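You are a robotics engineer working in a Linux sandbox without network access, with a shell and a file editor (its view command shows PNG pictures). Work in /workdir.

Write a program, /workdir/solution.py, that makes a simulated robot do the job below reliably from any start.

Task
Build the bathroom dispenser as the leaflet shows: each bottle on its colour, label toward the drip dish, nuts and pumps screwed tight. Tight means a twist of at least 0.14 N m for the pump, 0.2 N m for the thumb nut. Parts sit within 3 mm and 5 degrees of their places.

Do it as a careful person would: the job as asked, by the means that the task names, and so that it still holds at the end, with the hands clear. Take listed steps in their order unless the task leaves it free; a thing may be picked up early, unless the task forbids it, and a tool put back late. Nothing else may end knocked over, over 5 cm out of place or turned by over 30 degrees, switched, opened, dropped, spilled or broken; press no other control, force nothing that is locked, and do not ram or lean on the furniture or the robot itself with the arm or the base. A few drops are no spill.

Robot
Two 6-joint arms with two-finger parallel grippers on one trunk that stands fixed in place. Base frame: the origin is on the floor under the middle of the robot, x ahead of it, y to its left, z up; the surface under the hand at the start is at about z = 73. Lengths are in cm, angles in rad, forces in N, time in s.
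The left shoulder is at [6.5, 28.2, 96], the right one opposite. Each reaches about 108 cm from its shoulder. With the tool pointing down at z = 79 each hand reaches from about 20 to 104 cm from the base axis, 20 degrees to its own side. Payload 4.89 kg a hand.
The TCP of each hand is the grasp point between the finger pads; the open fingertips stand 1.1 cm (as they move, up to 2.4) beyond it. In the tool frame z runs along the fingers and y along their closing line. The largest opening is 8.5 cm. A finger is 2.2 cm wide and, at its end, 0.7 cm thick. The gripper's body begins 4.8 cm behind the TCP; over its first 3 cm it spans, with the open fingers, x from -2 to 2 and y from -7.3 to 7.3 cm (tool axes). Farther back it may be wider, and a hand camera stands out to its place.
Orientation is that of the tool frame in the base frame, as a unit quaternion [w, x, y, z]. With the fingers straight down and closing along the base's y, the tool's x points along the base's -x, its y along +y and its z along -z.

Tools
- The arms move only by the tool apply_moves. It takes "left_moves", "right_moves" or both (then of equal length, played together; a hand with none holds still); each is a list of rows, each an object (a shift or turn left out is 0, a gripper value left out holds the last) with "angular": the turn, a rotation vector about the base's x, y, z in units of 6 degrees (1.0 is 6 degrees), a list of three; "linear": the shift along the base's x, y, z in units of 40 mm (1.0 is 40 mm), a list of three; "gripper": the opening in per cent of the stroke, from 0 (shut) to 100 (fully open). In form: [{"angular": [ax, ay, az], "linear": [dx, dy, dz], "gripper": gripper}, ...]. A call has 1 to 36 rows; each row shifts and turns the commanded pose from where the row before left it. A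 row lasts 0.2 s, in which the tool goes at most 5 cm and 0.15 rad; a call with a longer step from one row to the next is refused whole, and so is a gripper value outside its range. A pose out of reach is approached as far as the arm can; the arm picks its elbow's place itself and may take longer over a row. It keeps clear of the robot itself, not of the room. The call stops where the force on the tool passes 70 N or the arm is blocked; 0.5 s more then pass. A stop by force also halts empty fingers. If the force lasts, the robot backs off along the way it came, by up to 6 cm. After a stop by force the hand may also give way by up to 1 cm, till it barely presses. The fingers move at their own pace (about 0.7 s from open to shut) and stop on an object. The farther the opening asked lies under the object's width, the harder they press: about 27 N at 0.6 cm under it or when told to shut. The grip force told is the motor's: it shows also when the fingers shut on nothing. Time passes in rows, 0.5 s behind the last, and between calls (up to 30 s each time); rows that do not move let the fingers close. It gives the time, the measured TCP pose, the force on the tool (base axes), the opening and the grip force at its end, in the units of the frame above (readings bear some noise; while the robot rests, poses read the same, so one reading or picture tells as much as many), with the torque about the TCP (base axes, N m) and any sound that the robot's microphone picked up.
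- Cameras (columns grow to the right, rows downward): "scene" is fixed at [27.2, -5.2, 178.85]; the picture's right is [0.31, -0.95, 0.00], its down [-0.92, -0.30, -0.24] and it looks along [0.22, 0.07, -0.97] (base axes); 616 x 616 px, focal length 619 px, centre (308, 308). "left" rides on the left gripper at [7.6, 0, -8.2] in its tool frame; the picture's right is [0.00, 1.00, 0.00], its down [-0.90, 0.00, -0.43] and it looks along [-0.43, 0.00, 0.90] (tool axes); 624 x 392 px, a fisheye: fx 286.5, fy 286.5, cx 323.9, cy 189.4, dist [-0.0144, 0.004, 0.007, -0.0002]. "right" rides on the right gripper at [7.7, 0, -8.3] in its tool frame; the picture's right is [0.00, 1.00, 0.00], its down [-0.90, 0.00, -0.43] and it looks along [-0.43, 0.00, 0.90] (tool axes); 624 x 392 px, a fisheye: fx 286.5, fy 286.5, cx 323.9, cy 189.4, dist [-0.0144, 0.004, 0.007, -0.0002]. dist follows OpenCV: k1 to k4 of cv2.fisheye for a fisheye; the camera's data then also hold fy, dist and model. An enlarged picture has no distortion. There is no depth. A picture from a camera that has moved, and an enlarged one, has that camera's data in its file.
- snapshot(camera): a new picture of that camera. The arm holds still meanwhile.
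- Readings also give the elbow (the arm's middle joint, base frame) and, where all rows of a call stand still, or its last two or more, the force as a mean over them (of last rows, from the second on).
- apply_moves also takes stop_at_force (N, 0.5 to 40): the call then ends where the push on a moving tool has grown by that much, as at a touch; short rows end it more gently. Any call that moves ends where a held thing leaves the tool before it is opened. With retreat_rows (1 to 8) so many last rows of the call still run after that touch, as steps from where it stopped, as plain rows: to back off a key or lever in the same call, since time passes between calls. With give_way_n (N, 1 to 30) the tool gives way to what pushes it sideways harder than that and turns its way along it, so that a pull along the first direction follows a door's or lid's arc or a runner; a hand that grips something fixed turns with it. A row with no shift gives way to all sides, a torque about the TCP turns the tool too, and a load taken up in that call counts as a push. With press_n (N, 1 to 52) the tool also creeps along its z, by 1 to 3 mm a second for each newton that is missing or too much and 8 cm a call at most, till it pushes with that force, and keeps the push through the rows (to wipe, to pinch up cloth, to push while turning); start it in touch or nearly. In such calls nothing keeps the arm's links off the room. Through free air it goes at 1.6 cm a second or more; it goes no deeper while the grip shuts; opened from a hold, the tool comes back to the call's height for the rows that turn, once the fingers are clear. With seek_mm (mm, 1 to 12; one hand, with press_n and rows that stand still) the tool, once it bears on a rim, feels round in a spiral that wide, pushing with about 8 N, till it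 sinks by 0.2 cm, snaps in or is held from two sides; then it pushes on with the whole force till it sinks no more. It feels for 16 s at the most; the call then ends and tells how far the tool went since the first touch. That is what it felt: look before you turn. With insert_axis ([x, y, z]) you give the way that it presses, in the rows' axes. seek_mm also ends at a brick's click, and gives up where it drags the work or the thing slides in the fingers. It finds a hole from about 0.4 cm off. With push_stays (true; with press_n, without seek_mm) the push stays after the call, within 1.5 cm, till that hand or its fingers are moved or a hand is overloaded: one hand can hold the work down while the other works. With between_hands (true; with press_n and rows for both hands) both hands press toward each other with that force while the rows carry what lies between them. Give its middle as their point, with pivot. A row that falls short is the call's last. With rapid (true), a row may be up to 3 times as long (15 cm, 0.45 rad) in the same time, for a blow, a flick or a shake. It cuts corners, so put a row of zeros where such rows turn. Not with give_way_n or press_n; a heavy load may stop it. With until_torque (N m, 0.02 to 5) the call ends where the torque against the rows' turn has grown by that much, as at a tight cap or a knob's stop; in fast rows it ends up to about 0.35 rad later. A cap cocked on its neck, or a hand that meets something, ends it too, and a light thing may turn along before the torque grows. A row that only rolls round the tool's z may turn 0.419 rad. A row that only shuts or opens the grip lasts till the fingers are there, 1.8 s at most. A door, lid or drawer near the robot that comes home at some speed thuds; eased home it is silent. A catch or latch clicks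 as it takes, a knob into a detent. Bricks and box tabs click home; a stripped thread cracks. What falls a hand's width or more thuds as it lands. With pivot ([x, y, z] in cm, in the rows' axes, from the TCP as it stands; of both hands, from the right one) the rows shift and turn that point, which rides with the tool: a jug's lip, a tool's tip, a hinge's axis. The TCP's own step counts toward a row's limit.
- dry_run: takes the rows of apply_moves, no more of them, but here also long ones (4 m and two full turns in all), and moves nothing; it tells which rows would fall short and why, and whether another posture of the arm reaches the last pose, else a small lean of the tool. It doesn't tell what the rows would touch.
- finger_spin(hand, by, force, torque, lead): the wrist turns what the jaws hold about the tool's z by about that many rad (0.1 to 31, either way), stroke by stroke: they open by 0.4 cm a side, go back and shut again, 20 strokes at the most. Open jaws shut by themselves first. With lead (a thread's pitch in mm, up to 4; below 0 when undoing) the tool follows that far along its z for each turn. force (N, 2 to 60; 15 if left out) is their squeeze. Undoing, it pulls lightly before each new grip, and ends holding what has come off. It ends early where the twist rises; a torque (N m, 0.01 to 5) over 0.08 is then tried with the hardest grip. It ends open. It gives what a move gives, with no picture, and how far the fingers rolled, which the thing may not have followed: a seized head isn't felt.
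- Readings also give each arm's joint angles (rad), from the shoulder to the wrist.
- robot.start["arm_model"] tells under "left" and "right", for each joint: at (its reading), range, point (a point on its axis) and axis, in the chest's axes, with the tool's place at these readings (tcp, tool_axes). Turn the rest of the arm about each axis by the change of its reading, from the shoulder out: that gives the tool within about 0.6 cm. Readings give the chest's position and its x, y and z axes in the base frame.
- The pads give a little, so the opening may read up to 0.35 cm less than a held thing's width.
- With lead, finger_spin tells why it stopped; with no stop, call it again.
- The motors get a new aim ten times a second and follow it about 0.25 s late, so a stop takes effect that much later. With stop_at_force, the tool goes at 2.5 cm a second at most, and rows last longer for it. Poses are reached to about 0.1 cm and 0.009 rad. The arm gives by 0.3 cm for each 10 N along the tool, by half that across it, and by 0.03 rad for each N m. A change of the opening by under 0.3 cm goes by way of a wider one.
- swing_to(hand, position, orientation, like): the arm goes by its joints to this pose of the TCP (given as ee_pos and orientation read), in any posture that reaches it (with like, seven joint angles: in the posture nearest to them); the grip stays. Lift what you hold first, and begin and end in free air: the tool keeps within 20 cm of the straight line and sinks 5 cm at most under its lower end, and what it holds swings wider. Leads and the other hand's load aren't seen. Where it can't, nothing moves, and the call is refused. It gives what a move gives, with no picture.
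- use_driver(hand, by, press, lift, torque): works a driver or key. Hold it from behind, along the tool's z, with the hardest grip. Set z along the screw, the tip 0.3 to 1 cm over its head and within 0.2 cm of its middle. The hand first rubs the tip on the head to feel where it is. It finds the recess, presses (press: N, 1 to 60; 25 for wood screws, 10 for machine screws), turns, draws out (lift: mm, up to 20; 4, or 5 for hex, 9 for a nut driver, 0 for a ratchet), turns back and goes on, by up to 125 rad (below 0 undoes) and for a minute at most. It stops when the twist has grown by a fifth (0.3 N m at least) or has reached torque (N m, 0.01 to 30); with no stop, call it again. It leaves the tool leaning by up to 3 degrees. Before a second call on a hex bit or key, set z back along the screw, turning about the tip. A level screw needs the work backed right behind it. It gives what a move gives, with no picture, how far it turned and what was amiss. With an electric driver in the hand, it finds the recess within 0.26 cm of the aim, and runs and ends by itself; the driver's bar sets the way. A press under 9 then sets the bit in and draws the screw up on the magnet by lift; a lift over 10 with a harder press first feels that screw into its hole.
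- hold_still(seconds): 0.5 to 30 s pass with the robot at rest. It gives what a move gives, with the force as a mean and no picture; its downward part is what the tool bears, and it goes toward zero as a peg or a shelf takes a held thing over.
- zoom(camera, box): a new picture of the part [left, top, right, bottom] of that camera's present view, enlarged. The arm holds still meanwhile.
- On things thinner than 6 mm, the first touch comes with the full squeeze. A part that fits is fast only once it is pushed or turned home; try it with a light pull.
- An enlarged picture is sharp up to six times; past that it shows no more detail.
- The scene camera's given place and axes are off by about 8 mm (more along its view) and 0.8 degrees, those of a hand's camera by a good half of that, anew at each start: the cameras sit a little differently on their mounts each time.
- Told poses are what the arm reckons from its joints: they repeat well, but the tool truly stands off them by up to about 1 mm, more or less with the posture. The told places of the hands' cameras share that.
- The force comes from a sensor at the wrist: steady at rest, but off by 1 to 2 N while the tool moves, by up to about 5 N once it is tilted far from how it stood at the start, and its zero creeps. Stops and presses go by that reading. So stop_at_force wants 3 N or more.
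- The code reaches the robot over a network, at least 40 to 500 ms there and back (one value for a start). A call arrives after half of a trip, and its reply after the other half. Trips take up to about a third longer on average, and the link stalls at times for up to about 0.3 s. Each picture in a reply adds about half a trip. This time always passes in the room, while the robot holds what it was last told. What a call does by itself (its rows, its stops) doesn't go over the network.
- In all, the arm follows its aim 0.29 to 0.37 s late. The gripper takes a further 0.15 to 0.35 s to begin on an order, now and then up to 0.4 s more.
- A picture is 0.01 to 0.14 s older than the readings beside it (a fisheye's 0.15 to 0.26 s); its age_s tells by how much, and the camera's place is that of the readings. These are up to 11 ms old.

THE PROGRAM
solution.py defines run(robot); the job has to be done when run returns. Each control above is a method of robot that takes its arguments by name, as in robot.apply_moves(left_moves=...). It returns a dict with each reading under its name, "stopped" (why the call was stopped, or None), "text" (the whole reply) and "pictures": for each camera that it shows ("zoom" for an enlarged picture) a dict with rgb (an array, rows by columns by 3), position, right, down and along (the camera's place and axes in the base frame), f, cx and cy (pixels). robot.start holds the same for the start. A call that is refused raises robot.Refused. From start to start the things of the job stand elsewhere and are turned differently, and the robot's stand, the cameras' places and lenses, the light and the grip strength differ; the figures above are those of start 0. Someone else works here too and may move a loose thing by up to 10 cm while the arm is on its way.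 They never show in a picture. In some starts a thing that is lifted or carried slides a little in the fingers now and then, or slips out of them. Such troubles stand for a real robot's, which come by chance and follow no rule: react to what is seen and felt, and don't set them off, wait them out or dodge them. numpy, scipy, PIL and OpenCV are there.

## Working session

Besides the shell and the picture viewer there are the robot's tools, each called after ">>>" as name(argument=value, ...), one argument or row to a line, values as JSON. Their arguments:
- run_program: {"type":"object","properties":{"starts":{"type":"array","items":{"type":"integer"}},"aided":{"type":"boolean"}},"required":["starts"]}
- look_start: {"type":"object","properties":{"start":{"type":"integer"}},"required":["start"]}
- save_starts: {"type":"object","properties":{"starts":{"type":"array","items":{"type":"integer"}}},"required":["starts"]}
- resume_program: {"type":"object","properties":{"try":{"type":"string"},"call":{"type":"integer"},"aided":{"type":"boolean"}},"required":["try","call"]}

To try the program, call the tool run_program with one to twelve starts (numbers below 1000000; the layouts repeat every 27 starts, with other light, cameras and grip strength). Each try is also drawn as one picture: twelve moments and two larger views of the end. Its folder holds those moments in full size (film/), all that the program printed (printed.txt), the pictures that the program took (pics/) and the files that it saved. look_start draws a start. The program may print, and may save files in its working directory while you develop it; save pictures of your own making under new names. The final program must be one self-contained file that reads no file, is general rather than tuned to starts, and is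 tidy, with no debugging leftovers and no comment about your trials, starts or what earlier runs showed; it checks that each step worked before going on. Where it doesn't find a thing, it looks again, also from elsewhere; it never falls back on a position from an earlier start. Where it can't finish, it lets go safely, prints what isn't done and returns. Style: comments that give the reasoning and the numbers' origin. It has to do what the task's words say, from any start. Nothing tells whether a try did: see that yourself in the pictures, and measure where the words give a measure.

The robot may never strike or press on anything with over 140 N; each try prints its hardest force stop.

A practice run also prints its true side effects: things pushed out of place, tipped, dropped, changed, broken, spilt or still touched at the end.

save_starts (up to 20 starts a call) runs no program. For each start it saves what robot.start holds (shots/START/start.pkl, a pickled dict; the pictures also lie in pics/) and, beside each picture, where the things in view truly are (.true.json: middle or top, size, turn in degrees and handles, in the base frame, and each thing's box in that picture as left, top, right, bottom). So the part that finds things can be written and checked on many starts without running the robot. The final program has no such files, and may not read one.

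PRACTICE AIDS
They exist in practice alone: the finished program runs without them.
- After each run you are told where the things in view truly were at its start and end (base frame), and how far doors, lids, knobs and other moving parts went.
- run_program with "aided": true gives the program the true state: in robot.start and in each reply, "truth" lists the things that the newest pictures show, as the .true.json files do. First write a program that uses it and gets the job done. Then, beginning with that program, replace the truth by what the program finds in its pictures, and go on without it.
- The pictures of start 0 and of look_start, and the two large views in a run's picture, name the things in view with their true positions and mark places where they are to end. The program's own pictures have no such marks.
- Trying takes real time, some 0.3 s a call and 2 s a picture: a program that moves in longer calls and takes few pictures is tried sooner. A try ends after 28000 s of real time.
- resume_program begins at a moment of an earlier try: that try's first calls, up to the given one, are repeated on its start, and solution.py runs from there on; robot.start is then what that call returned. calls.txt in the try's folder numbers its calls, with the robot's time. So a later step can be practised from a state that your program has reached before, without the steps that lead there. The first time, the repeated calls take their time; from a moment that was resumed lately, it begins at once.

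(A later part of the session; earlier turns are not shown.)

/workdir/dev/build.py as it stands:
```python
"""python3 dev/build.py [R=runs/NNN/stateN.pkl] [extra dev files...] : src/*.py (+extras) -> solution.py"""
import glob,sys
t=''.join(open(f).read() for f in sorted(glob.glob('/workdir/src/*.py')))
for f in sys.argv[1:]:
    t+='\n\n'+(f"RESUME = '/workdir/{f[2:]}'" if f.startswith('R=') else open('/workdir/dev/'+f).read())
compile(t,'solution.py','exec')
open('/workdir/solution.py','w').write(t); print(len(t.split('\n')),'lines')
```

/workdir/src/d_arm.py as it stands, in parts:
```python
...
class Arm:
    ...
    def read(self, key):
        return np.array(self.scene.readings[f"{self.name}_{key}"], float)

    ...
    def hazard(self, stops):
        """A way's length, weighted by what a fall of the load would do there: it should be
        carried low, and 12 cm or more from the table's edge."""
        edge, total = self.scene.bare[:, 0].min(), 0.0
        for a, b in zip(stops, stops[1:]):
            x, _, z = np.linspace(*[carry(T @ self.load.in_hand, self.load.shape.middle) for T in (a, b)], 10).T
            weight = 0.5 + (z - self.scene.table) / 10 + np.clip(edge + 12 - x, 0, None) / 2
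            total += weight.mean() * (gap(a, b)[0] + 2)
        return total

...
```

```bash
cd /workdir; python3 - <<'E'
import re
p='src/d_arm.py'
s=open(p).read()
s=s.replace("edge, total = self.scene.bare[:, 0].min(), 0.0","edge, total = np.percentile(self.scene.bare[:, 0], 2), 0.0")
open(p,'w').write(s)
E
python3 dev/build.py wrap.py; cat src/g_plan.py
```

```text
2685 lines


# ----------------------------------------------------------------------------
# Choosing a grasp that works both where a part is and where it is to go
# ----------------------------------------------------------------------------
Plan = collections.namedtuple("Plan", "cost arm grasp opening goal")
Goal = collections.namedtuple("Goal", "T cost slant", defaults=(0.0, 76.0))  # slant: the most for the hand

HOVER = 7.0  # the hand comes in and leaves along its fingers, over this distance
RELEASE = 0.9  # the fingers open by this much to let go
LEAST = 0.08  # clearance below which a pose is rejected; calibrated poses are good to about this


def lift_off(shape, T, solids):
    """How far a part must rise from T to have 1.5 cm of room, or None."""
    rises = np.arange(2.0, 20.0, 1.0)
    room = clearance(carry(T, shape.skin(0.8))[None] + rises[:, None, None] * EZ, solids)
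    tight = np.flatnonzero(room < 1.5)
    first = tight[-1] + 1 if len(tight) else 0
    return rises[first] if first < len(rises) else None


def hands_apart(held, taken, opening):
    """Whether a second hand can come to its grasp beside the first, and the first can then leave."""
    for still, mover, width in ((held, taken, opening), (held, taken, taken.width), (taken, held, held.width + RELEASE)):
        skin, room = gripper_skin(round(width, 1))
        points = carry_all(np.array([backed(mover.T, d) for d in (0, 1.2, 2.5, 4.5, HOVER)]), skin)
        if clearance(points, [solid.at(still.T) for solid in gripper_solids(still.width)], room).min() < 0.15:
            return False
    return True


class Planner:
    """Searches the grasps of one part, the cheapest first. `ignore` are parts that count as gone."""

    def __init__(self, scene, part, T=None, ignore=()):
        self.scene, self.part = scene, part
        self.T = part.T if T is None else T
        self.ground, self.things = scene.ground(), scene.things(part, *ignore)
        self.picks, self.places = {}, {}
        self.grasps = part.kind.grasps
        self.tools, self.costs = np.array([g.T for g in self.grasps]), np.array([g.cost for g in self.grasps])

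    def effort(self, arm, poses, most=76.0):
        """A slanted or rolled hand is slower and has less reach left; infinite if out of reach."""
        ok, roll, _ = arm.posture(poses)
        ok &= arm.posture(poses + 5 * (pose(EZ) - np.eye(4)))[0]
        slant = np.degrees(np.arccos(np.clip(-poses[:, 2, 2], -1, 1)))
        across = np.maximum(-arm.side * (poses[:, 1, 3] - self.scene.base[1, 3]), 0)
        cost = (slant / 60) ** 2 + (roll / 160) ** 2 * 0.6 + across / 25 + 4 * np.abs(poses[:, 2, 1])
        return np.where(ok & (slant < most), cost, np.inf)

    def passage(self, arm, T, grasp, opening, rise):
        """The least room beside other things, for a hand that passes to or from the part at T
        with open fingers and lifts or lowers it with shut ones; None if there is none."""
        tool = T @ grasp.T
        own = self.part.shape.at(T)
        parked = arm.other.solids(arm.other.parking_place())
        shut = [raised(tool, z) for z in (0, 1.5, rise / 2, rise)]
        free = [backed(tool, d) for d in (0, 1.0, 2.2, 4.0, HOVER)]
        if not arm.reaches(shut + free):
            return None
        # A part that is already held may use up what the models have to spare.
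        room, least = 9, LEAST if self.part.in_hand is None else -0.25
        for poses, width, mine in ((shut, grasp.width, []), (free, opening, own)):
            room = min(room, arm.room(poses, width, self.things + parked).min())
            if room < least or arm.room(poses, width, self.ground + mine).min() < least:
                return None
        return room

    def pick(self, arm, index):
        """The opening and the penalty for taking the part with a grasp, or None."""
        if (arm, index) not in self.picks:
            grasp, found = self.grasps[index], None
            for play, penalty in ((1.8, 0.0), (0.9, 0.6)):
                room = self.passage(arm, self.T, grasp, grasp.width + play, self.rise)
                if room is not None:
                    option = (penalty + 3 * max(0.7 - room, 0), grasp.width + play)
                    found = min(found or option, option)
                    if room > 0.7:
                        break
            self.picks[arm, index] = found
        return self.picks[arm, index]

    def place(self, arm, grasp, T):
        key = (arm, grasp.width, *np.round(T @ grasp.T, 2).ravel(), *np.round(T[:3, 0] * (self.part.shape is PUMP), 1))
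        if key not in self.places:
            rise = self.rise_at(*np.round(T[:3].ravel(), 2))
            room = rise and self.passage(arm, T, grasp, grasp.width + RELEASE, rise)
            self.places[key] = room and 2 * max(0.4 - room, 0)
        return self.places[key]

    @functools.cache
    def rise_at(self, *numbers):
        return lift_off(self.part.shape, np.vstack([np.reshape(numbers, (3, 4)), [0, 0, 0, 1]]), self.things + self.ground)

    @property
    def rise(self):
        return self.rise_at(*np.round(self.T[:3].ravel(), 2))

    def best(self, goals, patience=400):
        """The cheapest plan by which one hand takes the part to one of the goals, or None."""
        if self.rise is None:
            return None
        options = []
        for arm in self.scene.arms:
            start = self.costs + self.effort(arm, self.T @ self.tools)
            usable = np.flatnonzero(start < 5.5)
            for k, goal in enumerate(goals):
                cost = start[usable] + goal.cost + self.effort(arm, goal.T @ self.tools[usable], goal.slant)
                options += [(c, arm.side, i, k) for c, i in zip(cost, usable) if c < 99]
        best = None
        for cost, side, i, k in sorted(options):
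            if (best and cost >= best.cost) or len(self.picks) + len(self.places) > patience * (1 if best else 4):
                break
            arm = self.scene.arms[side < 0]
            pick = self.pick(arm, i)
            if pick is None or (best and cost + pick[0] >= best.cost):
                continue
            place = self.place(arm, self.grasps[i], goals[k].T)
            if place is not None and (not best or cost + pick[0] + place < best.cost):
                best = Plan(cost + pick[0] + place, arm, self.grasps[i], pick[1], goals[k].T)
        return best

    def relay(self, goals):
        """A plan to pick the part so that the other hand can take it on to a goal, or None."""
        if self.rise is None:
            return None
        options = [(cost, arm.side, i) for arm in self.scene.arms
                   for i, cost in enumerate(self.costs + self.effort(arm, self.T @ self.tools)) if cost < 99]
        plans = []
        for cost, side, i in sorted(options):
            arm, grasp = self.scene.arms[side < 0], self.grasps[i]
            # Grasps that differ little succeed or fail together.
            alike = [plan for plan in plans if plan.arm is arm and np.less(gap(plan.grasp.T, grasp.T), (1.5, 18)).all()]
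            pick = None if any(plan.cost <= cost for plan in alike) else self.pick(arm, i)
            if pick and all(cost + pick[0] < plan.cost for plan in alike):
                plans = [plan for plan in plans if all(plan is not other for other in alike)]
                plans.append(Plan(cost + pick[0], arm, grasp, pick[1], None))
            if len(plans) == 14:
                break
        return next((plan for plan in sorted(plans, key=lambda plan: plan.cost)
                     if self.carry_on(plan.arm, plan.grasp, goals) is not None
                     or self.take_over(plan.arm, plan.grasp, goals)), None)

    def take_over(self, giver, held, goals):
        """The plan for the other hand to take the part from this grasp on to a goal, and the
        part's pose meanwhile; or None."""
        taker = giver.other
        # At 130 degrees to each other the hands have room, and both can still point downward.
        apart = np.degrees(np.arccos(np.clip(self.tools[:, :3, 2] @ held.T[:3, 2], -1, 1)))
        own = self.costs + np.where(apart > 55, ((apart - 130) / 60) ** 2, np.inf)
        costs = np.array([own + goal.cost + self.effort(taker, goal.T @ self.tools, goal.slant) for goal in goals])
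        meetings = 0
        for i in np.argsort(costs.min(0))[:500]:
            grasp = self.grasps[i]
            opening = grasp.width + 1.8
            if costs[:, i].min() > 99 or meetings == 6:
                break
            if hands_apart(held, grasp, opening):
                goal = next((goals[k].T for k in np.argsort(costs[:, i])[:6]
                             if costs[k, i] < 99 and self.place(taker, grasp, goals[k].T) is not None), None)
                T = None if goal is None else self.meeting(giver, held, grasp, opening)
                meetings += goal is not None
                if T is not None:
                    return Plan(costs[:, i].min(), taker, grasp, opening, goal), T
        return None

    def meeting(self, giver, held, taken, opening):
        """A pose of the part in the air at which both arms hold it with ease, or None."""
        random, n = np.random.default_rng(0), 4000
        R = Rotation.random(n, random_state=random).as_matrix()
        places = self.scene.base[:3, 3] + random.uniform((-12, -15, 26), (4, 15, 34), (n, 3))
        poses, cost = poses_from(places - R @ held.T[:3, 3], R), 0
        hands = ((giver, held, held.width), (giver.other, taken, opening))
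        for arm, grasp, _ in hands:
            tools = poses @ grasp.T
            ok, roll, _ = arm.posture(tools)
            ok &= arm.posture(tools @ pose(-(HOVER + 2) * EZ))[0]
            # Each hand should come from above and from its own side.
            cost = cost + np.where(ok, (roll / 160) ** 2 + (1 + tools[:, 2, 2]) ** 2 + arm.side * tools[:, 1, 2], np.inf)
        for k in np.argsort(cost)[:25]:
            T = poses[k]
            if cost[k] < 99 and all(
                    arm.room([T @ grasp.T, backed(T @ grasp.T, HOVER)], width,
                             self.things + self.ground + arm.other.solids(T @ other.T)[:4]).min() > 2.5
                    for (arm, grasp, width), (_, other, _) in zip(hands, hands[::-1])):
                return T
        return None

    def carry_on(self, arm, grasp, goals):
        """The best goal for a part that is already in the hand, or None."""
        poses = np.array([goal.T @ grasp.T for goal in goals])
        costs = self.effort(arm, poses, goals[0].slant + 5) + [goal.cost for goal in goals]
        for k in np.argsort(costs)[:60]:
            if costs[k] < 99 and self.place(arm, grasp, goals[k].T) is not None:
                return goals[k].T
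        return None


def resting_places(scene, part, avoid=None, count=10):
    """Goals on bare table with room all round, in front and near the part if possible."""
    things = scene.things(part)
    rests = [rest for rest, _ in part.kind.rests]
    rests = rests if part.shape is PUMP else rests[1:2] if part.shape in (BAR, SLEEVE) else rests[:1]
    bare = scipy.spatial.cKDTree(scene.bare[:, :2])
    around = grid((-2.5, 2.5), (-2.5, 2.5))
    options = []
    for yaw in range(0, 360, 30):
        R = upright(0, 0, 0, yaw)
        outline_ = carry(R @ rests[0], part.shape.skin(2.5))[None] + scene.bare[:, None]
        room = clearance(outline_, things, far=7.0)
        on_table = (bare.query(outline_[:, ::3, None, :2] + around)[0] < 1.5).all((1, 2))
        cost = ((7.0 - room) / 3 + np.linalg.norm(scene.bare - part.middle, axis=1) / 40
                + np.maximum(scene.bare[:, 0] - 62, 0) / 15)
        if avoid is not None:
            cost += np.maximum(18 - np.linalg.norm(scene.bare - avoid, axis=1), 0)
        chosen = []
        for i in np.argsort(cost):
            if on_table[i] and room[i] > 2.0 and all(np.linalg.norm(scene.bare[i] - p) > 7 for p in chosen):
                chosen.append(scene.bare[i])
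                options += [Goal(shifted(R @ rest, scene.bare[i]), cost[i] + 0.3 * (k > 1) * k)
                            for k, rest in enumerate(rests)]
                if len(chosen) == 4:
                    break
    return options


def neighbours(scene, part, within):
    """The loose parts within a distance of a part, the nearest first."""
    points = carry(part.T, part.shape.skin(0.8))[None]
    distances = {other: clearance(points, other.solids, far=within)[0] for other in scene.loose() if other is not part}
    return sorted((other for other in distances if distances[other] < within), key=distances.get)


def covers(scene, part):
    """The loose parts that lie over a part."""
    above = carry(part.T, part.shape.skin(0.8))[None] + np.arange(0.5, 12, 0.5)[:, None, None] * EZ
    return [other for other in neighbours(scene, part, 12.0) if clearance(above, other.solids).min() < -0.1]
```

```bash
cd /workdir; cat src/h_steps.py
```

```text
# ----------------------------------------------------------------------------
# Handling one part
# ----------------------------------------------------------------------------
ROUND = range(0, 360, 15)  # the yaws that are tried for a round part
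TOUCH = 7.0  # N; the wrist sensor is off by up to 5 N in a slanted hand
FIRM = 20.0  # N; enough to bend the arm by the 3 mm that a lead-in can make up for
CREEP, CRAWL = 0.45, 0.18  # cm per row: just under the guarded speed limit, and where a touch is due


def holds(arm, width):
    # The pads give by up to 0.35 cm.
    return -0.45 < arm.opening - width < 0.3 and arm.read("grip_force") > 5


def has_lost(scene, arm):
    """Whether the load has left the fingers. If so, it will be sought below where that happened."""
    part = arm.load
    if part is None or holds(arm, part.width):
        return False
    T = arm.tool @ part.in_hand
    part.T, part.in_hand, arm.load = raised(T, scene.table - T[2, 3]), None, None
    scene.forget(part)
    return True


def check_hold(scene, arm):
    name = arm.load.kind.name
    if has_lost(scene, arm):
        raise Trouble(f"the {name} has left the fingers")


def seize(part, plan):
    """From the hovering place go in and shut the fingers; back out again if they miss."""
    arm, grasp = plan.arm, plan.grasp
    tool = part.T @ grasp.T
    if not arm.straight(tool, CREEP, stop_at_force=TOUCH) or gap(arm.tool, tool)[0] < 0.25:
        arm.grip(0)
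    if not holds(arm, grasp.width):
        arm.grip(plan.opening)
        arm.straight(backed(arm.tool, HOVER), 1.5)
        return False
    part.in_hand, part.width, arm.load = inverse(arm.tool) @ part.T, grasp.width, part
    # The fingers centre what lies between their tips.
    part.in_hand[1, 3] -= carry(part.in_hand @ grasp.T, fingertip(grasp.width) * EZ)[1]
    return True


def pick(scene, part, plan):
    arm, planned = plan.arm, part.T
    arm.other.park()
    arm.travel(backed(part.T @ plan.grasp.T, HOVER), plan.opening)
    # Things may have been moved while the arm was on its way.
    view = arm.shoot(part.middle, part.shape.radius + 3)
    if scene.check([view]) or gap(part.T, planned)[0] > 0.4:
        raise Trouble("things have moved")
    if not seize(part, plan):
        scene.forget(part)
        raise Trouble(f"the fingers missed the {part.kind.name}")
    for other in neighbours(scene, part, 0.5):  # what it touches may shift
        other.sure = False
    rise = lift_off(part.shape, part.T, scene.things(part) + scene.ground()) or 12.0
    stopped = arm.straight(raised(arm.tool, 1.5), CREEP, stop_at_force=25)
    stopped = stopped or arm.straight(raised(arm.tool, rise - 1.5), 1.5)
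    check_hold(scene, arm)
    if stopped:
        release(scene, arm)
        scene.forget(part)
        raise Trouble(f"the {part.kind.name} is caught on something")


def measure_hold(scene, arm):
    """Find how the part sits in the fingers."""
    part, tool = arm.load, arm.tool
    views, others = scene.watch(arm, part, tool @ part.in_hand), scene.things()
    # Between flat pads a part mostly slides, or swings about the closing line.
    shape, spread = joined((part.shape, part.in_hand)), (1.0, 3, 1.0, 0.3, 0.1, 0.3)
    moved, share = fit_near(shape, tool, views, spread, [(0, 4, 0, 0.4, 0.1, 0.5), (0, 20, 0, 1.2, 0, 1.5)],
                            others, tool[:3, :3])
    # A long part may be held far from the place meant, and its sides look the same all along.
    ends = np.percentile(shape.skin(1.0)[:, 0], (0, 100))
    if share < 0.65:
        for slide in np.arange(-ends[1], -ends[0], 1.5):
            far = fit(shape, tool @ pose(slide * EX), views, spread, (0, 4, 0, 0.8, 0, 0.4), others, tool[:3, :3])
            if far[1] > share + 0.04 and merit(shape, far[0], views, others) > merit(shape, moved, views, others):
                moved, share = far
    if share < 0.35:
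        raise Trouble(f"the {part.kind.name} does not show in the fingers")
    part.in_hand = inverse(tool) @ moved @ part.in_hand


def lower(arm, seat, touches):
    """Lower the tool onto `seat`, slowly at the heights over it where a touch may come.
    Return how far above the seat it ended."""
    height, poses = arm.tool[2, 3] - seat[2, 3], []
    while height > -0.3:
        height -= CRAWL if any(-0.35 < height - z < 0.6 for z in (0, *touches)) else CREEP
        poses.append(raised(seat, height))
    arm.play(poses, stop_at_force=TOUCH)
    return arm.tool[2, 3] - seat[2, 3]


def release(scene, arm, play=RELEASE):
    part = arm.load
    part.T, part.in_hand, arm.load = arm.tool @ part.in_hand, None, None
    arm.grip(part.width + play)
    arm.straight(backed(arm.tool, HOVER), 1.5, rest=2)


def hand_over(scene, giver, goals):
    """Let the other hand take the load with a grasp that suits a goal; return that hand's plan."""
    part, taker = giver.load, giver.other
    for measured in (False, True):
        found = Planner(scene, part).take_over(giver, part.hold, goals)
        if found is None:
            raise Trouble(f"the {part.kind.name} sits too badly in the fingers")
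        plan, T = found
        giver.travel(T @ part.hold.T)
        check_hold(scene, giver)
        if not measured:
            measure_hold(scene, giver)
    T = giver.tool @ part.in_hand
    taker.travel(backed(T @ plan.grasp.T, HOVER), plan.opening)
    check_hold(scene, giver)
    # The taker's own picture takes out the error between the arms.
    view = taker.shoot(carry(T, part.shape.middle), part.shape.radius + 3)
    view.hand = view.hand[:-len(part.shape.solids)]
    part.T = fit_near(part.shape, T, [view], (1, 1, 1, 0.1, 0.1, 0.1), [(0, 0, 0, 0.3, 0.3, 0.3)], ())[0]
    width = part.width
    if not seize(part, plan):
        raise Trouble(f"the {taker.name} hand missed the {part.kind.name}")
    giver.load = None
    giver.grip(width + RELEASE)
    giver.straight(backed(giver.tool, HOVER), 1.0)
    check_hold(scene, taker)
    giver.park()
    return plan


def bring(scene, arm, goals, goal=None):
    """Carry the load to above one of the goals and line it up, in the other hand if need be.
    Return the hand, the goal, and the tool's pose there."""
    part, measured = arm.load, False
    arm.other.park()
    for _ in range(6):
        planner = Planner(scene, part)
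        if goal is None or planner.place(arm, part.hold, goal) is None:
            goal = planner.carry_on(arm, part.hold, goals)
        if goal is None:
            plan = hand_over(scene, arm, goals)
            arm, goal, measured = plan.arm, plan.goal, False
            continue
        arm.travel(raised(goal @ part.hold.T, lift_off(part.shape, goal, planner.things + planner.ground)))
        check_hold(scene, arm)
        if measured:
            return arm, goal, goal @ part.hold.T
        measure_hold(scene, arm)
        measured = True
    raise Trouble(f"the {part.kind.name} sits badly in either hand")


def set_down(scene, arm, goals=None, goal=None):
    """Put the load on the table and see how it has come to rest."""
    part = arm.load
    arm, _, seat = bring(scene, arm, goals or resting_places(scene, part), goal)
    lower(arm, seat, ())
    release(scene, arm)
    part.sure = False  # it may roll, as a pump does till its spout touches
    scene.inspect(part)


def let_go(scene, arm):
    """Lower the load over free table till something touches, however it sits in the fingers."""
    part = arm.load
    for goal in sorted(resting_places(scene, part), key=lambda goal: goal.cost):
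        T = pose(carry(goal.T, part.shape.middle) + 22 * EZ, turn(EZ, yaw_of(goal.T)) @ DOWN)
        if arm.route(arm.tool, T, arm.opening):
            arm.travel(T)
            arm.straight(raised(T, scene.table + fingertip(part.width) + 0.3 - T[2, 3]), CREEP, stop_at_force=TOUCH)
            release(scene, arm)
            scene.forget(part)
            return
    raise Trouble(f"there is no place to put the {part.kind.name} down")


def lay_down(scene, arm):
    """Empty a hand: properly if that works, else at least gently."""
    for way in (set_down, let_go):
        if not has_lost(scene, arm) and arm.load is not None:
            try:
                way(scene, arm)
            except Trouble:
                if way is let_go:
                    raise


def move_aside(scene, part, avoid):
    """Take a part to a free place on the table; False if no grasp does that."""
    scene.inspect(part)
    goals, planner = resting_places(scene, part, avoid), Planner(scene, part)
    plan = planner.best(goals, patience=1500) or planner.relay(goals)
    if plan:
        pick(scene, part, plan)
        set_down(scene, plan.arm, goals, plan.goal)
    return bool(plan)


def make_room(scene, part, goals):
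    """Move away one of the parts that keep the hands from this one; False if there is none."""
    def is_free(gone):
        planner = Planner(scene, part, ignore=gone)
        return planner.best(goals) or planner.relay(goals)

    near = covers(scene, part) or neighbours(scene, part, 12.0)
    if not covers(scene, part):
        near = [other for other in near if is_free([other])] + (near if is_free(near) else [])
    return any(move_aside(scene, other, part.middle) for other in near)


def plan_for(scene, part, goals):
    """The best plan for one hand alone. A bar or a sleeve is the same either way up."""
    plans = [(Planner(scene, part).best(goals), part.T)]
    if part.shape in (BAR, SLEEVE) and tilt_of(part.T) > 45:
        T = part.T @ part.shape.turned(turn(EY, 180))
        plans.append((Planner(scene, part, T).best(goals), T))
    plan, part.T = min(plans, key=lambda pair: (pair[0].cost if pair[0] else np.inf, tilt_of(pair[1])))
    return plan


def fetch(scene, kind, pocket, goals):
    """Get a part into a hand from which it can reach one of the goals; return the plan.
    Other parts may have to be moved aside first."""
    for _ in range(5):
        parts = scene.find(kind, pocket)
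        for part in parts:
            scene.inspect(part)
        free = [part for part in parts if not covers(scene, part)]
        for planning in (plan_for, lambda scene, part, goals: Planner(scene, part).relay(goals)):
            plans = [(plan, part) for part in free if (plan := planning(scene, part, goals))]
            if plans:
                plan, part = min(plans, key=lambda pair: pair[0].cost)
                pick(scene, part, plan)
                return plan
        if not any(make_room(scene, part, goals) for part in parts):
            raise Failure(f"there is no way to take hold of the {kind.name}")
    raise Failure(f"the {kind.name} stays out of the hands' reach")


def insert(scene, arm, goals, goal, touches, caught):
    """Lower the load into its place and return the hand that did. If it stops short, measure
    anew and feel round a little."""
    part, miss = arm.load, np.zeros(3)
    for guess in 0.12 * np.array([0 * EX, EX, -EX, EY, -EY, EX + EY, -EX - EY]):
        arm, goal, seat = bring(scene, arm, goals, goal)
        above, unloaded = arm.tool, arm.read("contact_force")
        left = lower(arm, shifted(seat, miss), touches)
        # Heights are known to about 0.15 cm, and the lowest thing to stop on is 0.35 cm high.
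        if 0.3 <= left < min(touches) - 0.15:  # it is in, and only rubs
            arm.straight(raised(arm.tool, -left - 0.2), CRAWL, stop_at_force=FIRM)
            left = arm.tool[2, 3] - seat[2, 3]
        check_hold(scene, arm)
        if left < 0.3 and (caught is None or caught(arm)):
            return arm
        print(f"The {part.kind.name} did not go home ({left:.1f} cm short); lifting it to try again.")
        # A rim's slope pushes the way that the part has to go; 2 N is beyond the sensor's error.
        push = (arm.read("contact_force") - unloaded) * (1, 1, 0)
        miss = miss + 0.12 * unit(push) if np.linalg.norm(push) > 2 else guess
        arm.straight(raised(arm.tool, above[2, 3] - arm.tool[2, 3]), 1.0)
    raise Trouble(f"the {part.kind.name} does not go in")


def shows_at(scene, arm, part, T):
    """Look whether a part is at or near a pose on the base, and note where it is."""
    part.views = scene.watch(arm, part, T)
    part.T, share = fit_near(part.shape, T, part.views, (0.3, 0.3, 2, 0.2, 0.2, 0.1),
                             [(0, 0, 3, 0.25, 0.25, 0), (4, 4, 0, 0.2, 0.2, 1.0)], scene.things(part))
    return share > 0.35


def sits(scene, arm, part, seats):
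    """Look whether a part that was just let go sits at one of the seats; if in doubt, look closer."""
    def nearest_seat():
        if part.shape in (BAR, SLEEVE) and tilt_of(part.T) > 90:
            part.T = part.T @ part.shape.turned(turn(EY, 180))
        seat = min((seat.T for seat in seats), key=lambda T: gap(T, part.T)[1])
        return upright(*seat[:3, 3], yaw_of(part.T)) if len(seats) == len(ROUND) else seat

    def is_there():
        seat = nearest_seat()
        off = (part.T - seat)[:3, 3]
        distance, angle = np.hypot(*off[:2]), gap(part.T, seat)[1]
        print(f"The {part.kind.name} sits {10 * distance:.1f} mm and {angle:.1f} degrees off its place.")
        # The task allows 3 mm and 5 degrees; the measure itself is good to about 0.5 mm.
        if distance > 0.26 or abs(off[2]) > 0.3 or angle > 4.0:
            return False
        part.T = upright(*part.T[:2, 3], seat[2, 3], yaw_of(part.T))
        return True

    if shows_at(scene, arm, part, nearest_seat()):
        if part.shape is PUMP:
            part.T = turn_spout(part.T, part.views, scene.things(part))
        if part.shape is BOTTLE:
            T = part.T
            scene.read_label(part)
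            part.T = T @ upright(0, 0, 0, 90 * round((yaw_of(part.T) - yaw_of(T)) / 90))
        if is_there():
            return True
    part.sure = part.labelled = False
    scene.inspect(part)
    return is_there()


def persist(step, *arguments, tries=4):
    """Do a step, and again if it runs into trouble."""
    for left in reversed(range(tries)):
        try:
            return step(*arguments)
        except Trouble as trouble:
            if not left:
                raise Failure(trouble)
            print(f"! Trying again, since {trouble}.")


def install(scene, name, seats, touches, pocket=None, caught=None, fasten=None):
    """Fetch a part and put it on one of its seats, till the pictures confirm it.

    `touches` are the heights over the seat at which it enters something. `caught` starts a
    thread while the part is still held, and `fasten` screws it tight.
    """
    def attempt():
        for arm in scene.arms:
            lay_down(scene, arm)
        plan = fetch(scene, KINDS[name], pocket, seats)
        part = plan.arm.load
        arm = insert(scene, plan.arm, seats, plan.goal, touches, caught)
        release(scene, arm)
        if caught:
            part.T = upright(*seats[0].T[:3, 3])  # its thread holds it there
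        elif not sits(scene, arm, part, seats):
            raise Trouble(f"the {name} does not sit right")
        part.placed = True
        if fasten:
            try:
                persist(fasten, scene, arm, part, tries=3)
            except Failure:
                if shows_at(scene, arm, part, part.T):
                    raise
                scene.forget(part)
                raise Trouble(f"the {name} has come off")

    scene.seat = Part(KINDS[name], seats[0].T, [])
    persist(attempt, tries=12)
    for arm in scene.arms:
        arm.barred = []


def seats_at(scene, x, y, z, yaws=(0,), **limits):
    return [Goal(scene.base @ upright(x, y, z, yaw), **limits) for yaw in yaws]
```

```bash
cd /workdir; cat src/i_screw.py src/z_run.py; cat dev/wrap.py; cat dev/ev.sh
```

```text
# ----------------------------------------------------------------------------
# Screwing
# ----------------------------------------------------------------------------
# Both threads are right-handed. A nut (M8) runs 6 turns from where it rests on its post,
# a pump 1.5 turns from where it rests on its neck, at whatever angle it was put there.
NUT_LEAD, NUT_TURN = 0.125, 6 * 360
PUMP_LEAD, PUMP_TURN = 0.3, 545
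EASE = 15.0  # a pump's thread takes hold as soon as it is seated, and lets go when turned back a little
# The task's 0.2 and 0.14 N m, plus the thread's own friction and the sensor's noise (0.03 each).
NUT_TORQUE, PUMP_TORQUE = 0.27, 0.23


def twist(arm, degrees, lead=0.0, step=15.0, **options):
    """Turn the load clockwise; return how far it went."""
    before = arm.roll_at(arm.tool)
    arm.roll(degrees, lead, step, **options)
    return arm.roll_at(arm.tool) - before


def held_down(arm):
    """Try the load with a light pull. If it comes up, it stays 0.8 cm higher."""
    start = arm.tool
    if arm.straight(raised(start, 0.8), CRAWL, stop_at_force=5) is None:
        return False
    arm.straight(start, CRAWL)
    return True


def start_nut(arm):
    """Turn a nut into its thread under a light push; tell whether it has caught."""
    arm.roll(min(20 - arm.roll_at(arm.tool), 0))
    arm.roll(120, NUT_LEAD, 15, press_n=4)
    return held_down(arm)


def tighten(arm, zero, torque, step, most):
    """Turn on in small steps, since the wrist reads a torque well only at rest; return the highest."""
    peak = 0.0
    for _ in range(int(most / step)):
        if peak >= torque or arm.roll_at(arm.tool) > arm.ROLL_LIMIT - step:
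            break
        arm.roll(step)
        peak = max(peak, arm.read("torque")[2] - zero)
    return peak


def grip_from_above(scene, arm, part, width, spins, rating):
    """Grip a part that stands on its thread, at the spin whose wrist roll is rated lowest.
    Return the torque that the wrist reads with nothing in the fingers."""
    # The fingertips stay 0.3 cm over the part's lower rim.
    options = np.array([upright(*part.T[:3, 3], yaw_of(part.T) + spin) @ pose((0.3 + fingertip(width)) * EZ, DOWN)
                        for spin in spins])
    ok, rolls, _ = arm.posture(options)
    if not ok.any():
        raise Trouble(f"the {part.kind.name} is out of reach from above")
    tool = options[np.where(ok, rating(rolls), np.inf).argmin()]
    above = backed(tool, HOVER)
    # Rolling is three times as fast in rows that do nothing else.
    arm.travel(above @ upright(0, 0, 0, np.clip(arm.roll_at(arm.tool), -160, 160) - arm.roll_at(above)), width + 1.4)
    arm.roll(arm.roll_at(above) - arm.roll_at(arm.tool))
    if arm.straight(tool, CREEP, stop_at_force=TOUCH):
        arm.straight(above, 1.5)
        raise Trouble(f"the fingers do not get round the {part.kind.name}")
    zero = arm.read("torque")[2]
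    arm.grip(0)
    part.in_hand, part.width, arm.load = inverse(arm.tool) @ part.T, width, part
    if not holds(arm, width):
        release(scene, arm)
        raise Trouble(f"the fingers missed the {part.kind.name}")
    return zero


def screw_nut(scene, arm, nut):
    """Run a nut that has caught its thread down onto the bar, and prove it tight."""
    end = scene.base[2, 3] + BAR_Z + BAR_THICKNESS
    grip_from_above(scene, arm, nut, NUT_WIDTH, ROUND, lambda rolls: np.abs(rolls - 60))
    arm.load = nut.in_hand = None
    for _ in range(3):
        reply = arm.call("finger_spin", hand=arm.name, by=np.radians(NUT_TURN) * 0.6, force=15,
                         torque=NUT_TORQUE, lead=10 * NUT_LEAD)
        if reply["stopped"]:
            break
    nut.T = raised(nut.T, end - nut.T[2, 3])
    arm.straight(backed(arm.tool, HOVER), 1.5)
    zero = grip_from_above(scene, arm, nut, NUT_WIDTH, ROUND, lambda rolls: np.abs(rolls - 60))
    torque = tighten(arm, zero, NUT_TORQUE, 1.5, 30)
    release(scene, arm)
    print(f"The nut holds {torque:.2f} N m.")
    # A weak grip slips on the knurl a little short of the aim.
    if torque < NUT_TORQUE - 0.04:
        raise Trouble("the nut is not tight")


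def aim_spout(arm, roll):
    """Take a pump off its thread and seat it anew with the wrist at this roll, if it comes off."""
    seat = arm.tool
    for _ in range(3):
        arm.roll(-EASE, PUMP_LEAD)
        if not held_down(arm):
            arm.roll(roll - arm.roll_at(arm.tool))
            seat = pose(seat[:3, 3], arm.tool[:3, :3])
            if lower(arm, seat, ()) > 0.3:  # it rides on the neck's rim; let free, it slides on by itself
                arm.grip(PUMP_WIDTH + 1.4)
                arm.straight(seat, CREEP, stop_at_force=TOUCH)
                arm.grip(0)
            return
    arm.roll(3 * EASE, PUMP_LEAD)


def screw_pump(scene, arm, pump):
    """Seat a pump so that its spout will end over the dish, and screw it tight."""
    if not arm.reaches(pose(pump.T[:3, 3] + (HOVER + 6) * EZ, DOWN)):
        arm = arm.other
        arm.other.park()
    # The spout has to pass between the fingers, within 25 degrees of their middle.
    spins = [side + off for side in (0, 180) for off in range(-25, 26, 5)]
    ahead = wrap(yaw_of(pump.T) - yaw_of(scene.base) - PUMP_TURN + 180)

    def when_aimed(rolls):
        """The lowest roll that aims the spout: it leaves the most travel for screwing."""
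        ends = wrap(rolls + ahead)
        return np.where((np.abs(ends) < arm.ROLL_LIMIT) & (rolls > 3 * EASE - arm.ROLL_LIMIT), ends, 999)

    zero = grip_from_above(scene, arm, pump, PUMP_WIDTH, spins, when_aimed)
    aim_spout(arm, np.clip(wrap(arm.roll_at(arm.tool) + ahead), -arm.ROLL_LIMIT, arm.ROLL_LIMIT))
    torque = turned = 0.0
    while torque < PUMP_TORQUE and turned < 2.5 * PUMP_TURN:
        if arm.roll_at(arm.tool) > arm.ROLL_LIMIT - 15:
            release(scene, arm, 1.4)
            zero = grip_from_above(scene, arm, pump, PUMP_WIDTH, spins, lambda rolls: rolls)
        # The torque begins to rise some 25 degrees before the thread's end.
        free = PUMP_TURN - 30 - turned
        wanted = min(arm.ROLL_LIMIT - 2 - arm.roll_at(arm.tool), free if free > -60 else 90)
        if wanted > 3:
            went = twist(arm, wanted, PUMP_LEAD, 12, until_torque=0.08)
            turned += went
            if went > wanted - 2:
                continue
        before = arm.roll_at(arm.tool)
        torque = tighten(arm, zero, PUMP_TORQUE, 3.0, 45)
        turned += arm.roll_at(arm.tool) - before
    release(scene, arm, 1.4)
    print(f"The pump holds {torque:.2f} N m after {turned:.0f} degrees.")
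    if torque < PUMP_TORQUE:
        raise Trouble("the pump does not get tight")


# ----------------------------------------------------------------------------
# The job, in the leaflet's order
# ----------------------------------------------------------------------------
def put_dish(scene):
    install(scene, "dish", seats_at(scene, DISH_X, 0, PLATE, (0, 180)), [0.7])


def put_bottles(scene):
    for pocket in (2, 1, 0):
        install(scene, "bottle", seats_at(scene, ROW_X, POCKET_Y[pocket], PLATE), [1.3], pocket)


def put_sleeves(scene):
    for y in POST_Y:
        install(scene, "sleeve", seats_at(scene, ROW_X, y, PLATE, ROUND), [POST_TOP - PLATE])


def put_bar(scene):
    install(scene, "bar", seats_at(scene, ROW_X, 0, BAR_Z, (0, 180)), [POST_TOP - BAR_Z, PLATE + NECK_TOP - BAR_Z])


def put_nuts(scene):
    for y in POST_Y:
        # A nut has to be turned at once to stay on its post, so the hand must stand upright.
        seats = seats_at(scene, ROW_X, y, BAR_Z + BAR_THICKNESS + NUT_LEAD * NUT_TURN / 360, ROUND, slant=8)
        install(scene, "nut", seats, [0.35], caught=start_nut, fasten=screw_nut)


def put_pumps(scene):
    # From the left on: the pumps lie to the right, so the slanted hand comes in over bare necks.
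    for y in POCKET_Y:
        seats = seats_at(scene, ROW_X, y, PLATE + NECK_TOP - NECK_OVERLAP, ROUND)
        install(scene, "pump", seats, [NECK_OVERLAP + TUBE_LENGTH, NECK_OVERLAP], fasten=screw_pump)


def clear_hands(scene):
    for arm in scene.arms:
        try:
            if arm.load is not None and arm.load.placed:
                release(scene, arm)
            elif arm.load is not None:
                persist(lay_down, scene, arm)
            arm.park()
        except (Trouble, Failure) as trouble:
            print(f"The {arm.name} hand is not clear, since {trouble}.")


def run(robot):
    scene = Scene(robot)
    steps = [("finding the parts", functools.partial(persist, Scene.survey)), ("the drip dish", put_dish),
             ("the bottles", put_bottles), ("the sleeves", put_sleeves), ("the lock bar", put_bar),
             ("the thumb nuts", put_nuts), ("the pumps", put_pumps)]
    try:
        while steps:
            steps[0][1](scene)
            steps.pop(0)
        print("The dispenser is built.")
    except Exception as failure:  # whatever it is, the hands are still to be cleared
        print(f"Not done, since {failure}: {', '.join(name for name, _ in steps)}.")
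    finally:
        clear_hands(scene)
# ---- dev wrapper: records replies, logs to a file, can replay a recorded try up to a call ----
import pickle as _pk, time as _t, os as _os, builtins as _b, traceback as _tb
REPLAY = globals().get('REPLAY')   # (folder, number of calls) or None
_log = None
def print(*a):
    _b.print(*a, file=_log, flush=True) if _log else _b.print(*a)
class _End(BaseException): pass
class _Rec:
    def __init__(s, robot):
        s.r = robot; s.Refused = robot.Refused; s.n = 0; s.old = []; s.t0 = _t.time(); s.truth = {}; s.clock = 0
        s.out = open('rec.pkl', 'wb'); s.start = robot.start
        if REPLAY:
            with open(REPLAY[0] + '/rec.pkl', 'rb') as f:
                s.start = _pk.load(f)
                try:
                    while len(s.old) < REPLAY[1]: s.old.append(_pk.load(f))
                except EOFError: pass
        _pk.dump(s.start, s.out); s.note(s.start)
    def note(s, r):
        if r.get('truth'): s.last_truth = r['truth']
        for t in r.get('truth', []): s.truth[(t['name'], tuple(np.round(np.array(t['centre']) / 2)))] = t
    def __getattr__(s, name):
        def call(**k):
            if s.n < len(s.old):
                nm, k0, r = s.old[s.n]
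                if nm != name: print('REPLAY DIVERGES at', s.n + 1, nm, name); raise _End()
                keep = r
                r = {**r, 'pictures': {c: {**p, 'rgb': cv2.imdecode(p['rgb'], 1)} for c, p in r.get('pictures', {}).items()}}
            else:
                r = getattr(s.r, name)(**k)
                keep = {**r, 'pictures': {c: {**p, 'rgb': cv2.imencode('.png', p['rgb'])[1]} for c, p in r.get('pictures', {}).items()}}
            s.n += 1; _pk.dump((name, k, keep), s.out); s.out.flush(); s.note(r); s.clock = r.get('clock', s.clock)
            if name != 'zoom':
                h = k.get('hand') or ('left' if 'left_moves' in k else 'right')
                o = {a: b for a, b in k.items() if not a.endswith('moves') and a != 'hand'}
                print(f"   [{s.n}] {s.clock:.0f}s/{_t.time()-s.t0:.0f}r {name[:6]} {h[0]} n{len(k.get(h+'_moves',[]))} {o or ''} p{r[h+'_ee_pos']} F{r[h+'_contact_force']} Tz{r[h+'_torque'][2]} op{r[h+'_opening']}/{r[h+'_grip_force']} {r['stopped'] or ''}",
                      *[l for l in r['text'].split('\n') if l and not l.startswith(('left', 'right', 'chest', 'clock', 'truth'))])
            else: print(f"   [{s.n}] zoom {k['camera'][0]}")
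            return r
        return call
_fit = fit
_names = {id(v): k for k, v in list(globals().items()) if isinstance(v, Shape)}
VERBOSE = globals().get('VERBOSE', 1)
def fit(shape, T, views, *a, **k):
    F, share = _fit(shape, T, views, *a, **k)
    if VERBOSE and shape not in (PUMP_BODY,) and (share > .3 or VERBOSE > 1 or len(views) < 3):
        print(f"      fit {_names.get(id(shape))} v{len(views)} s{share:.2f} {F[:3,3].round(2)} yaw {yaw_of(F):.1f} tilt {tilt_of(F):.1f} d {(F-T)[:3,3].round(2)} {gap(F,T)[1]:.1f}")
    return F, share
def _dump(sc, name):
    _pk.dump(dict(first=getattr(sc, 'first_run', None) or _os.getcwd(), first_places=[(k.name, T) for k, T in sc.first_places], start=REC.start0, base=sc.base, table=sc.table, pocket_colours=sc.pocket_colours, bare=sc.bare,
        fixtures=[(s.T, s.half, s.is_round) for s in sc.fixtures], unseen=[(s.T, s.half, s.is_round) for s in sc.unseen],
        parts=[(p.kind.name, {k: v for k, v in vars(p).items() if k not in ('kind', 'shape', 'views')}) for p in sc.parts],
        arms=[(a.offset, a.mount, a.grey) for a in sc.arms]), open(name, 'wb'))
def _load(sc, name):
    d = _pk.load(open(name, 'rb')); now = sc.readings; REC.start0 = d['start']
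    for k in ('base', 'table', 'pocket_colours', 'bare'): setattr(sc, k, d[k])
    sc.fixtures, sc.unseen = [[Solid(*s) for s in d[k]] for k in ('fixtures', 'unseen')]
    for n, v in d['parts']: p = Part(KINDS[n], None, []); p.sure = p.labelled = bool(v.get('known')); p.sure |= n != 'pump'; vars(p).update(v); sc.parts.append(p)
    for a, v in zip(sc.arms, d['arms']): a.offset, a.mount, a.grey = v
    sc.first_run = run = d.get('first') or _os.path.dirname(name)
    n = min(int(f[5:-4]) for f in _os.listdir(run) if f.startswith('state'))
    sc.first_places = [(KINDS[k], T) for k, T in d.get('first_places') or [(k, v['T']) for k, v in _pk.load(open(f'{run}/state{n}.pkl', 'rb'))['parts'] if KINDS[k].grasps]]
    with open(run + '/rec.pkl', 'rb') as f:
        _pk.load(f)
        for _ in range(n):
            nm, k, r = _pk.load(f)
            if 'left_ee_pos' in r: sc.readings = r
            if nm == 'zoom':
                arm = sc.arms[k['camera'] == 'right']; p = r['pictures']['zoom']
                v = View({**p, 'rgb': cv2.imdecode(p['rgb'], 1)}, arm); v.tool = arm.tool
                v.hand = [s.at(arm.tool) for s in gripper_solids(arm.opening)[:-2]] + arm.other.solids(); sc.first_views.append(v)
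    sc.first_views = sc.first_views[-18:]; sc.readings = now
RESUME = globals().get('RESUME')   # a state file
_install, _survey, _init = install, Scene.survey, Scene.__init__
def install(scene, name, seats, *a, **k):
    if RESUME and any(p.placed and p.kind.name == name and np.linalg.norm((p.T - seats[0].T)[:2, 3]) < 1 for p in scene.parts): return
    _install(scene, name, seats, *a, **k)
    _state(scene, name)
def _state(scene, name): _dump(scene, f'state{REC.n + REC.n0}.pkl'); print('STATE', name, REC.n + REC.n0)
def _new_survey(sc):
    if RESUME: _load(sc, RESUME)
    else:
        _survey(sc); _dump(sc, f'state{REC.n}.pkl'); print('STATE survey', REC.n, {k.name: sc.missing(k) for k in KINDS.values() if sc.missing(k)})
Scene.survey = _new_survey
def _new_init(sc, robot):
    REC.start0 = {k: v for k, v in robot.start.items() if k != 'truth'}; REC.n0 = 0; now = robot.start
    if RESUME: robot.start = _pk.load(open(RESUME, 'rb'))['start']; REC.n0 = int(RESUME.split('state')[-1][:-4])
    _init(sc, robot); robot.start = now
    if 'left_ee_pos' in now: sc.readings = now
    elif RESUME: sc.readings = robot.hold_still(seconds=0.5)
    globals()['SC'] = sc
Scene.__init__ = _new_init
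_run = run
_persist = persist
def persist(step, *a, **k):
    try: return _persist(step, *a, **k)
    except (Failure, Trouble): raise
    except Exception: print('CRASH', _tb.format_exc()); raise
def _locked(f):
    def g(*a, **k):
        import fcntl, ctypes, gc
        with open(f'/tmp/lock{_os.getpid() % 2}', 'w') as l:
            fcntl.flock(l, fcntl.LOCK_EX); r = f(*a, **k); gc.collect(); ctypes.CDLL('libc.so.6').malloc_trim(0); return r
    return g
Scene.update = _locked(Scene.update); Scene.seek_moved = _locked(Scene.seek_moved)
def run(robot):
    global _log
    np.set_printoptions(precision=2, suppress=True, linewidth=200)
    _log = open('log.txt', 'w'); r = _Rec(robot); globals()['REC'] = r
    try: _run(r)
    except _End: pass
    except Exception: print(_tb.format_exc()); _b.print(_tb.format_exc()[-600:])
    _pk.dump(list(r.truth.values()), open('truth.pkl', 'wb'))
    import resource; _b.print(f'real {_t.time()-r.t0:.0f} cpu {_t.process_time():.0f} mem {resource.getrusage(0).ru_maxrss>>10}', *[l.strip()[:90] for l in open('log.txt') if l.startswith(('Not', 'The dispenser'))][-1:])
#!/bin/bash
# dev/ev.sh run... : the events of runs, one line each
for r in "$@"; do echo "== $r"; grep -v "^   " /workdir/runs/$r/log.txt | cut -c1-110 | grep -v " sits " | tr '\n' '|' | sed 's/The //g; s/STATE /@/g; s/! Trying again, since /!/g; s/; lifting it to try again.//g; s/ did not go home//g; s/ degrees//g; s/ N m//g; s/ holds//g'; echo; done
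```

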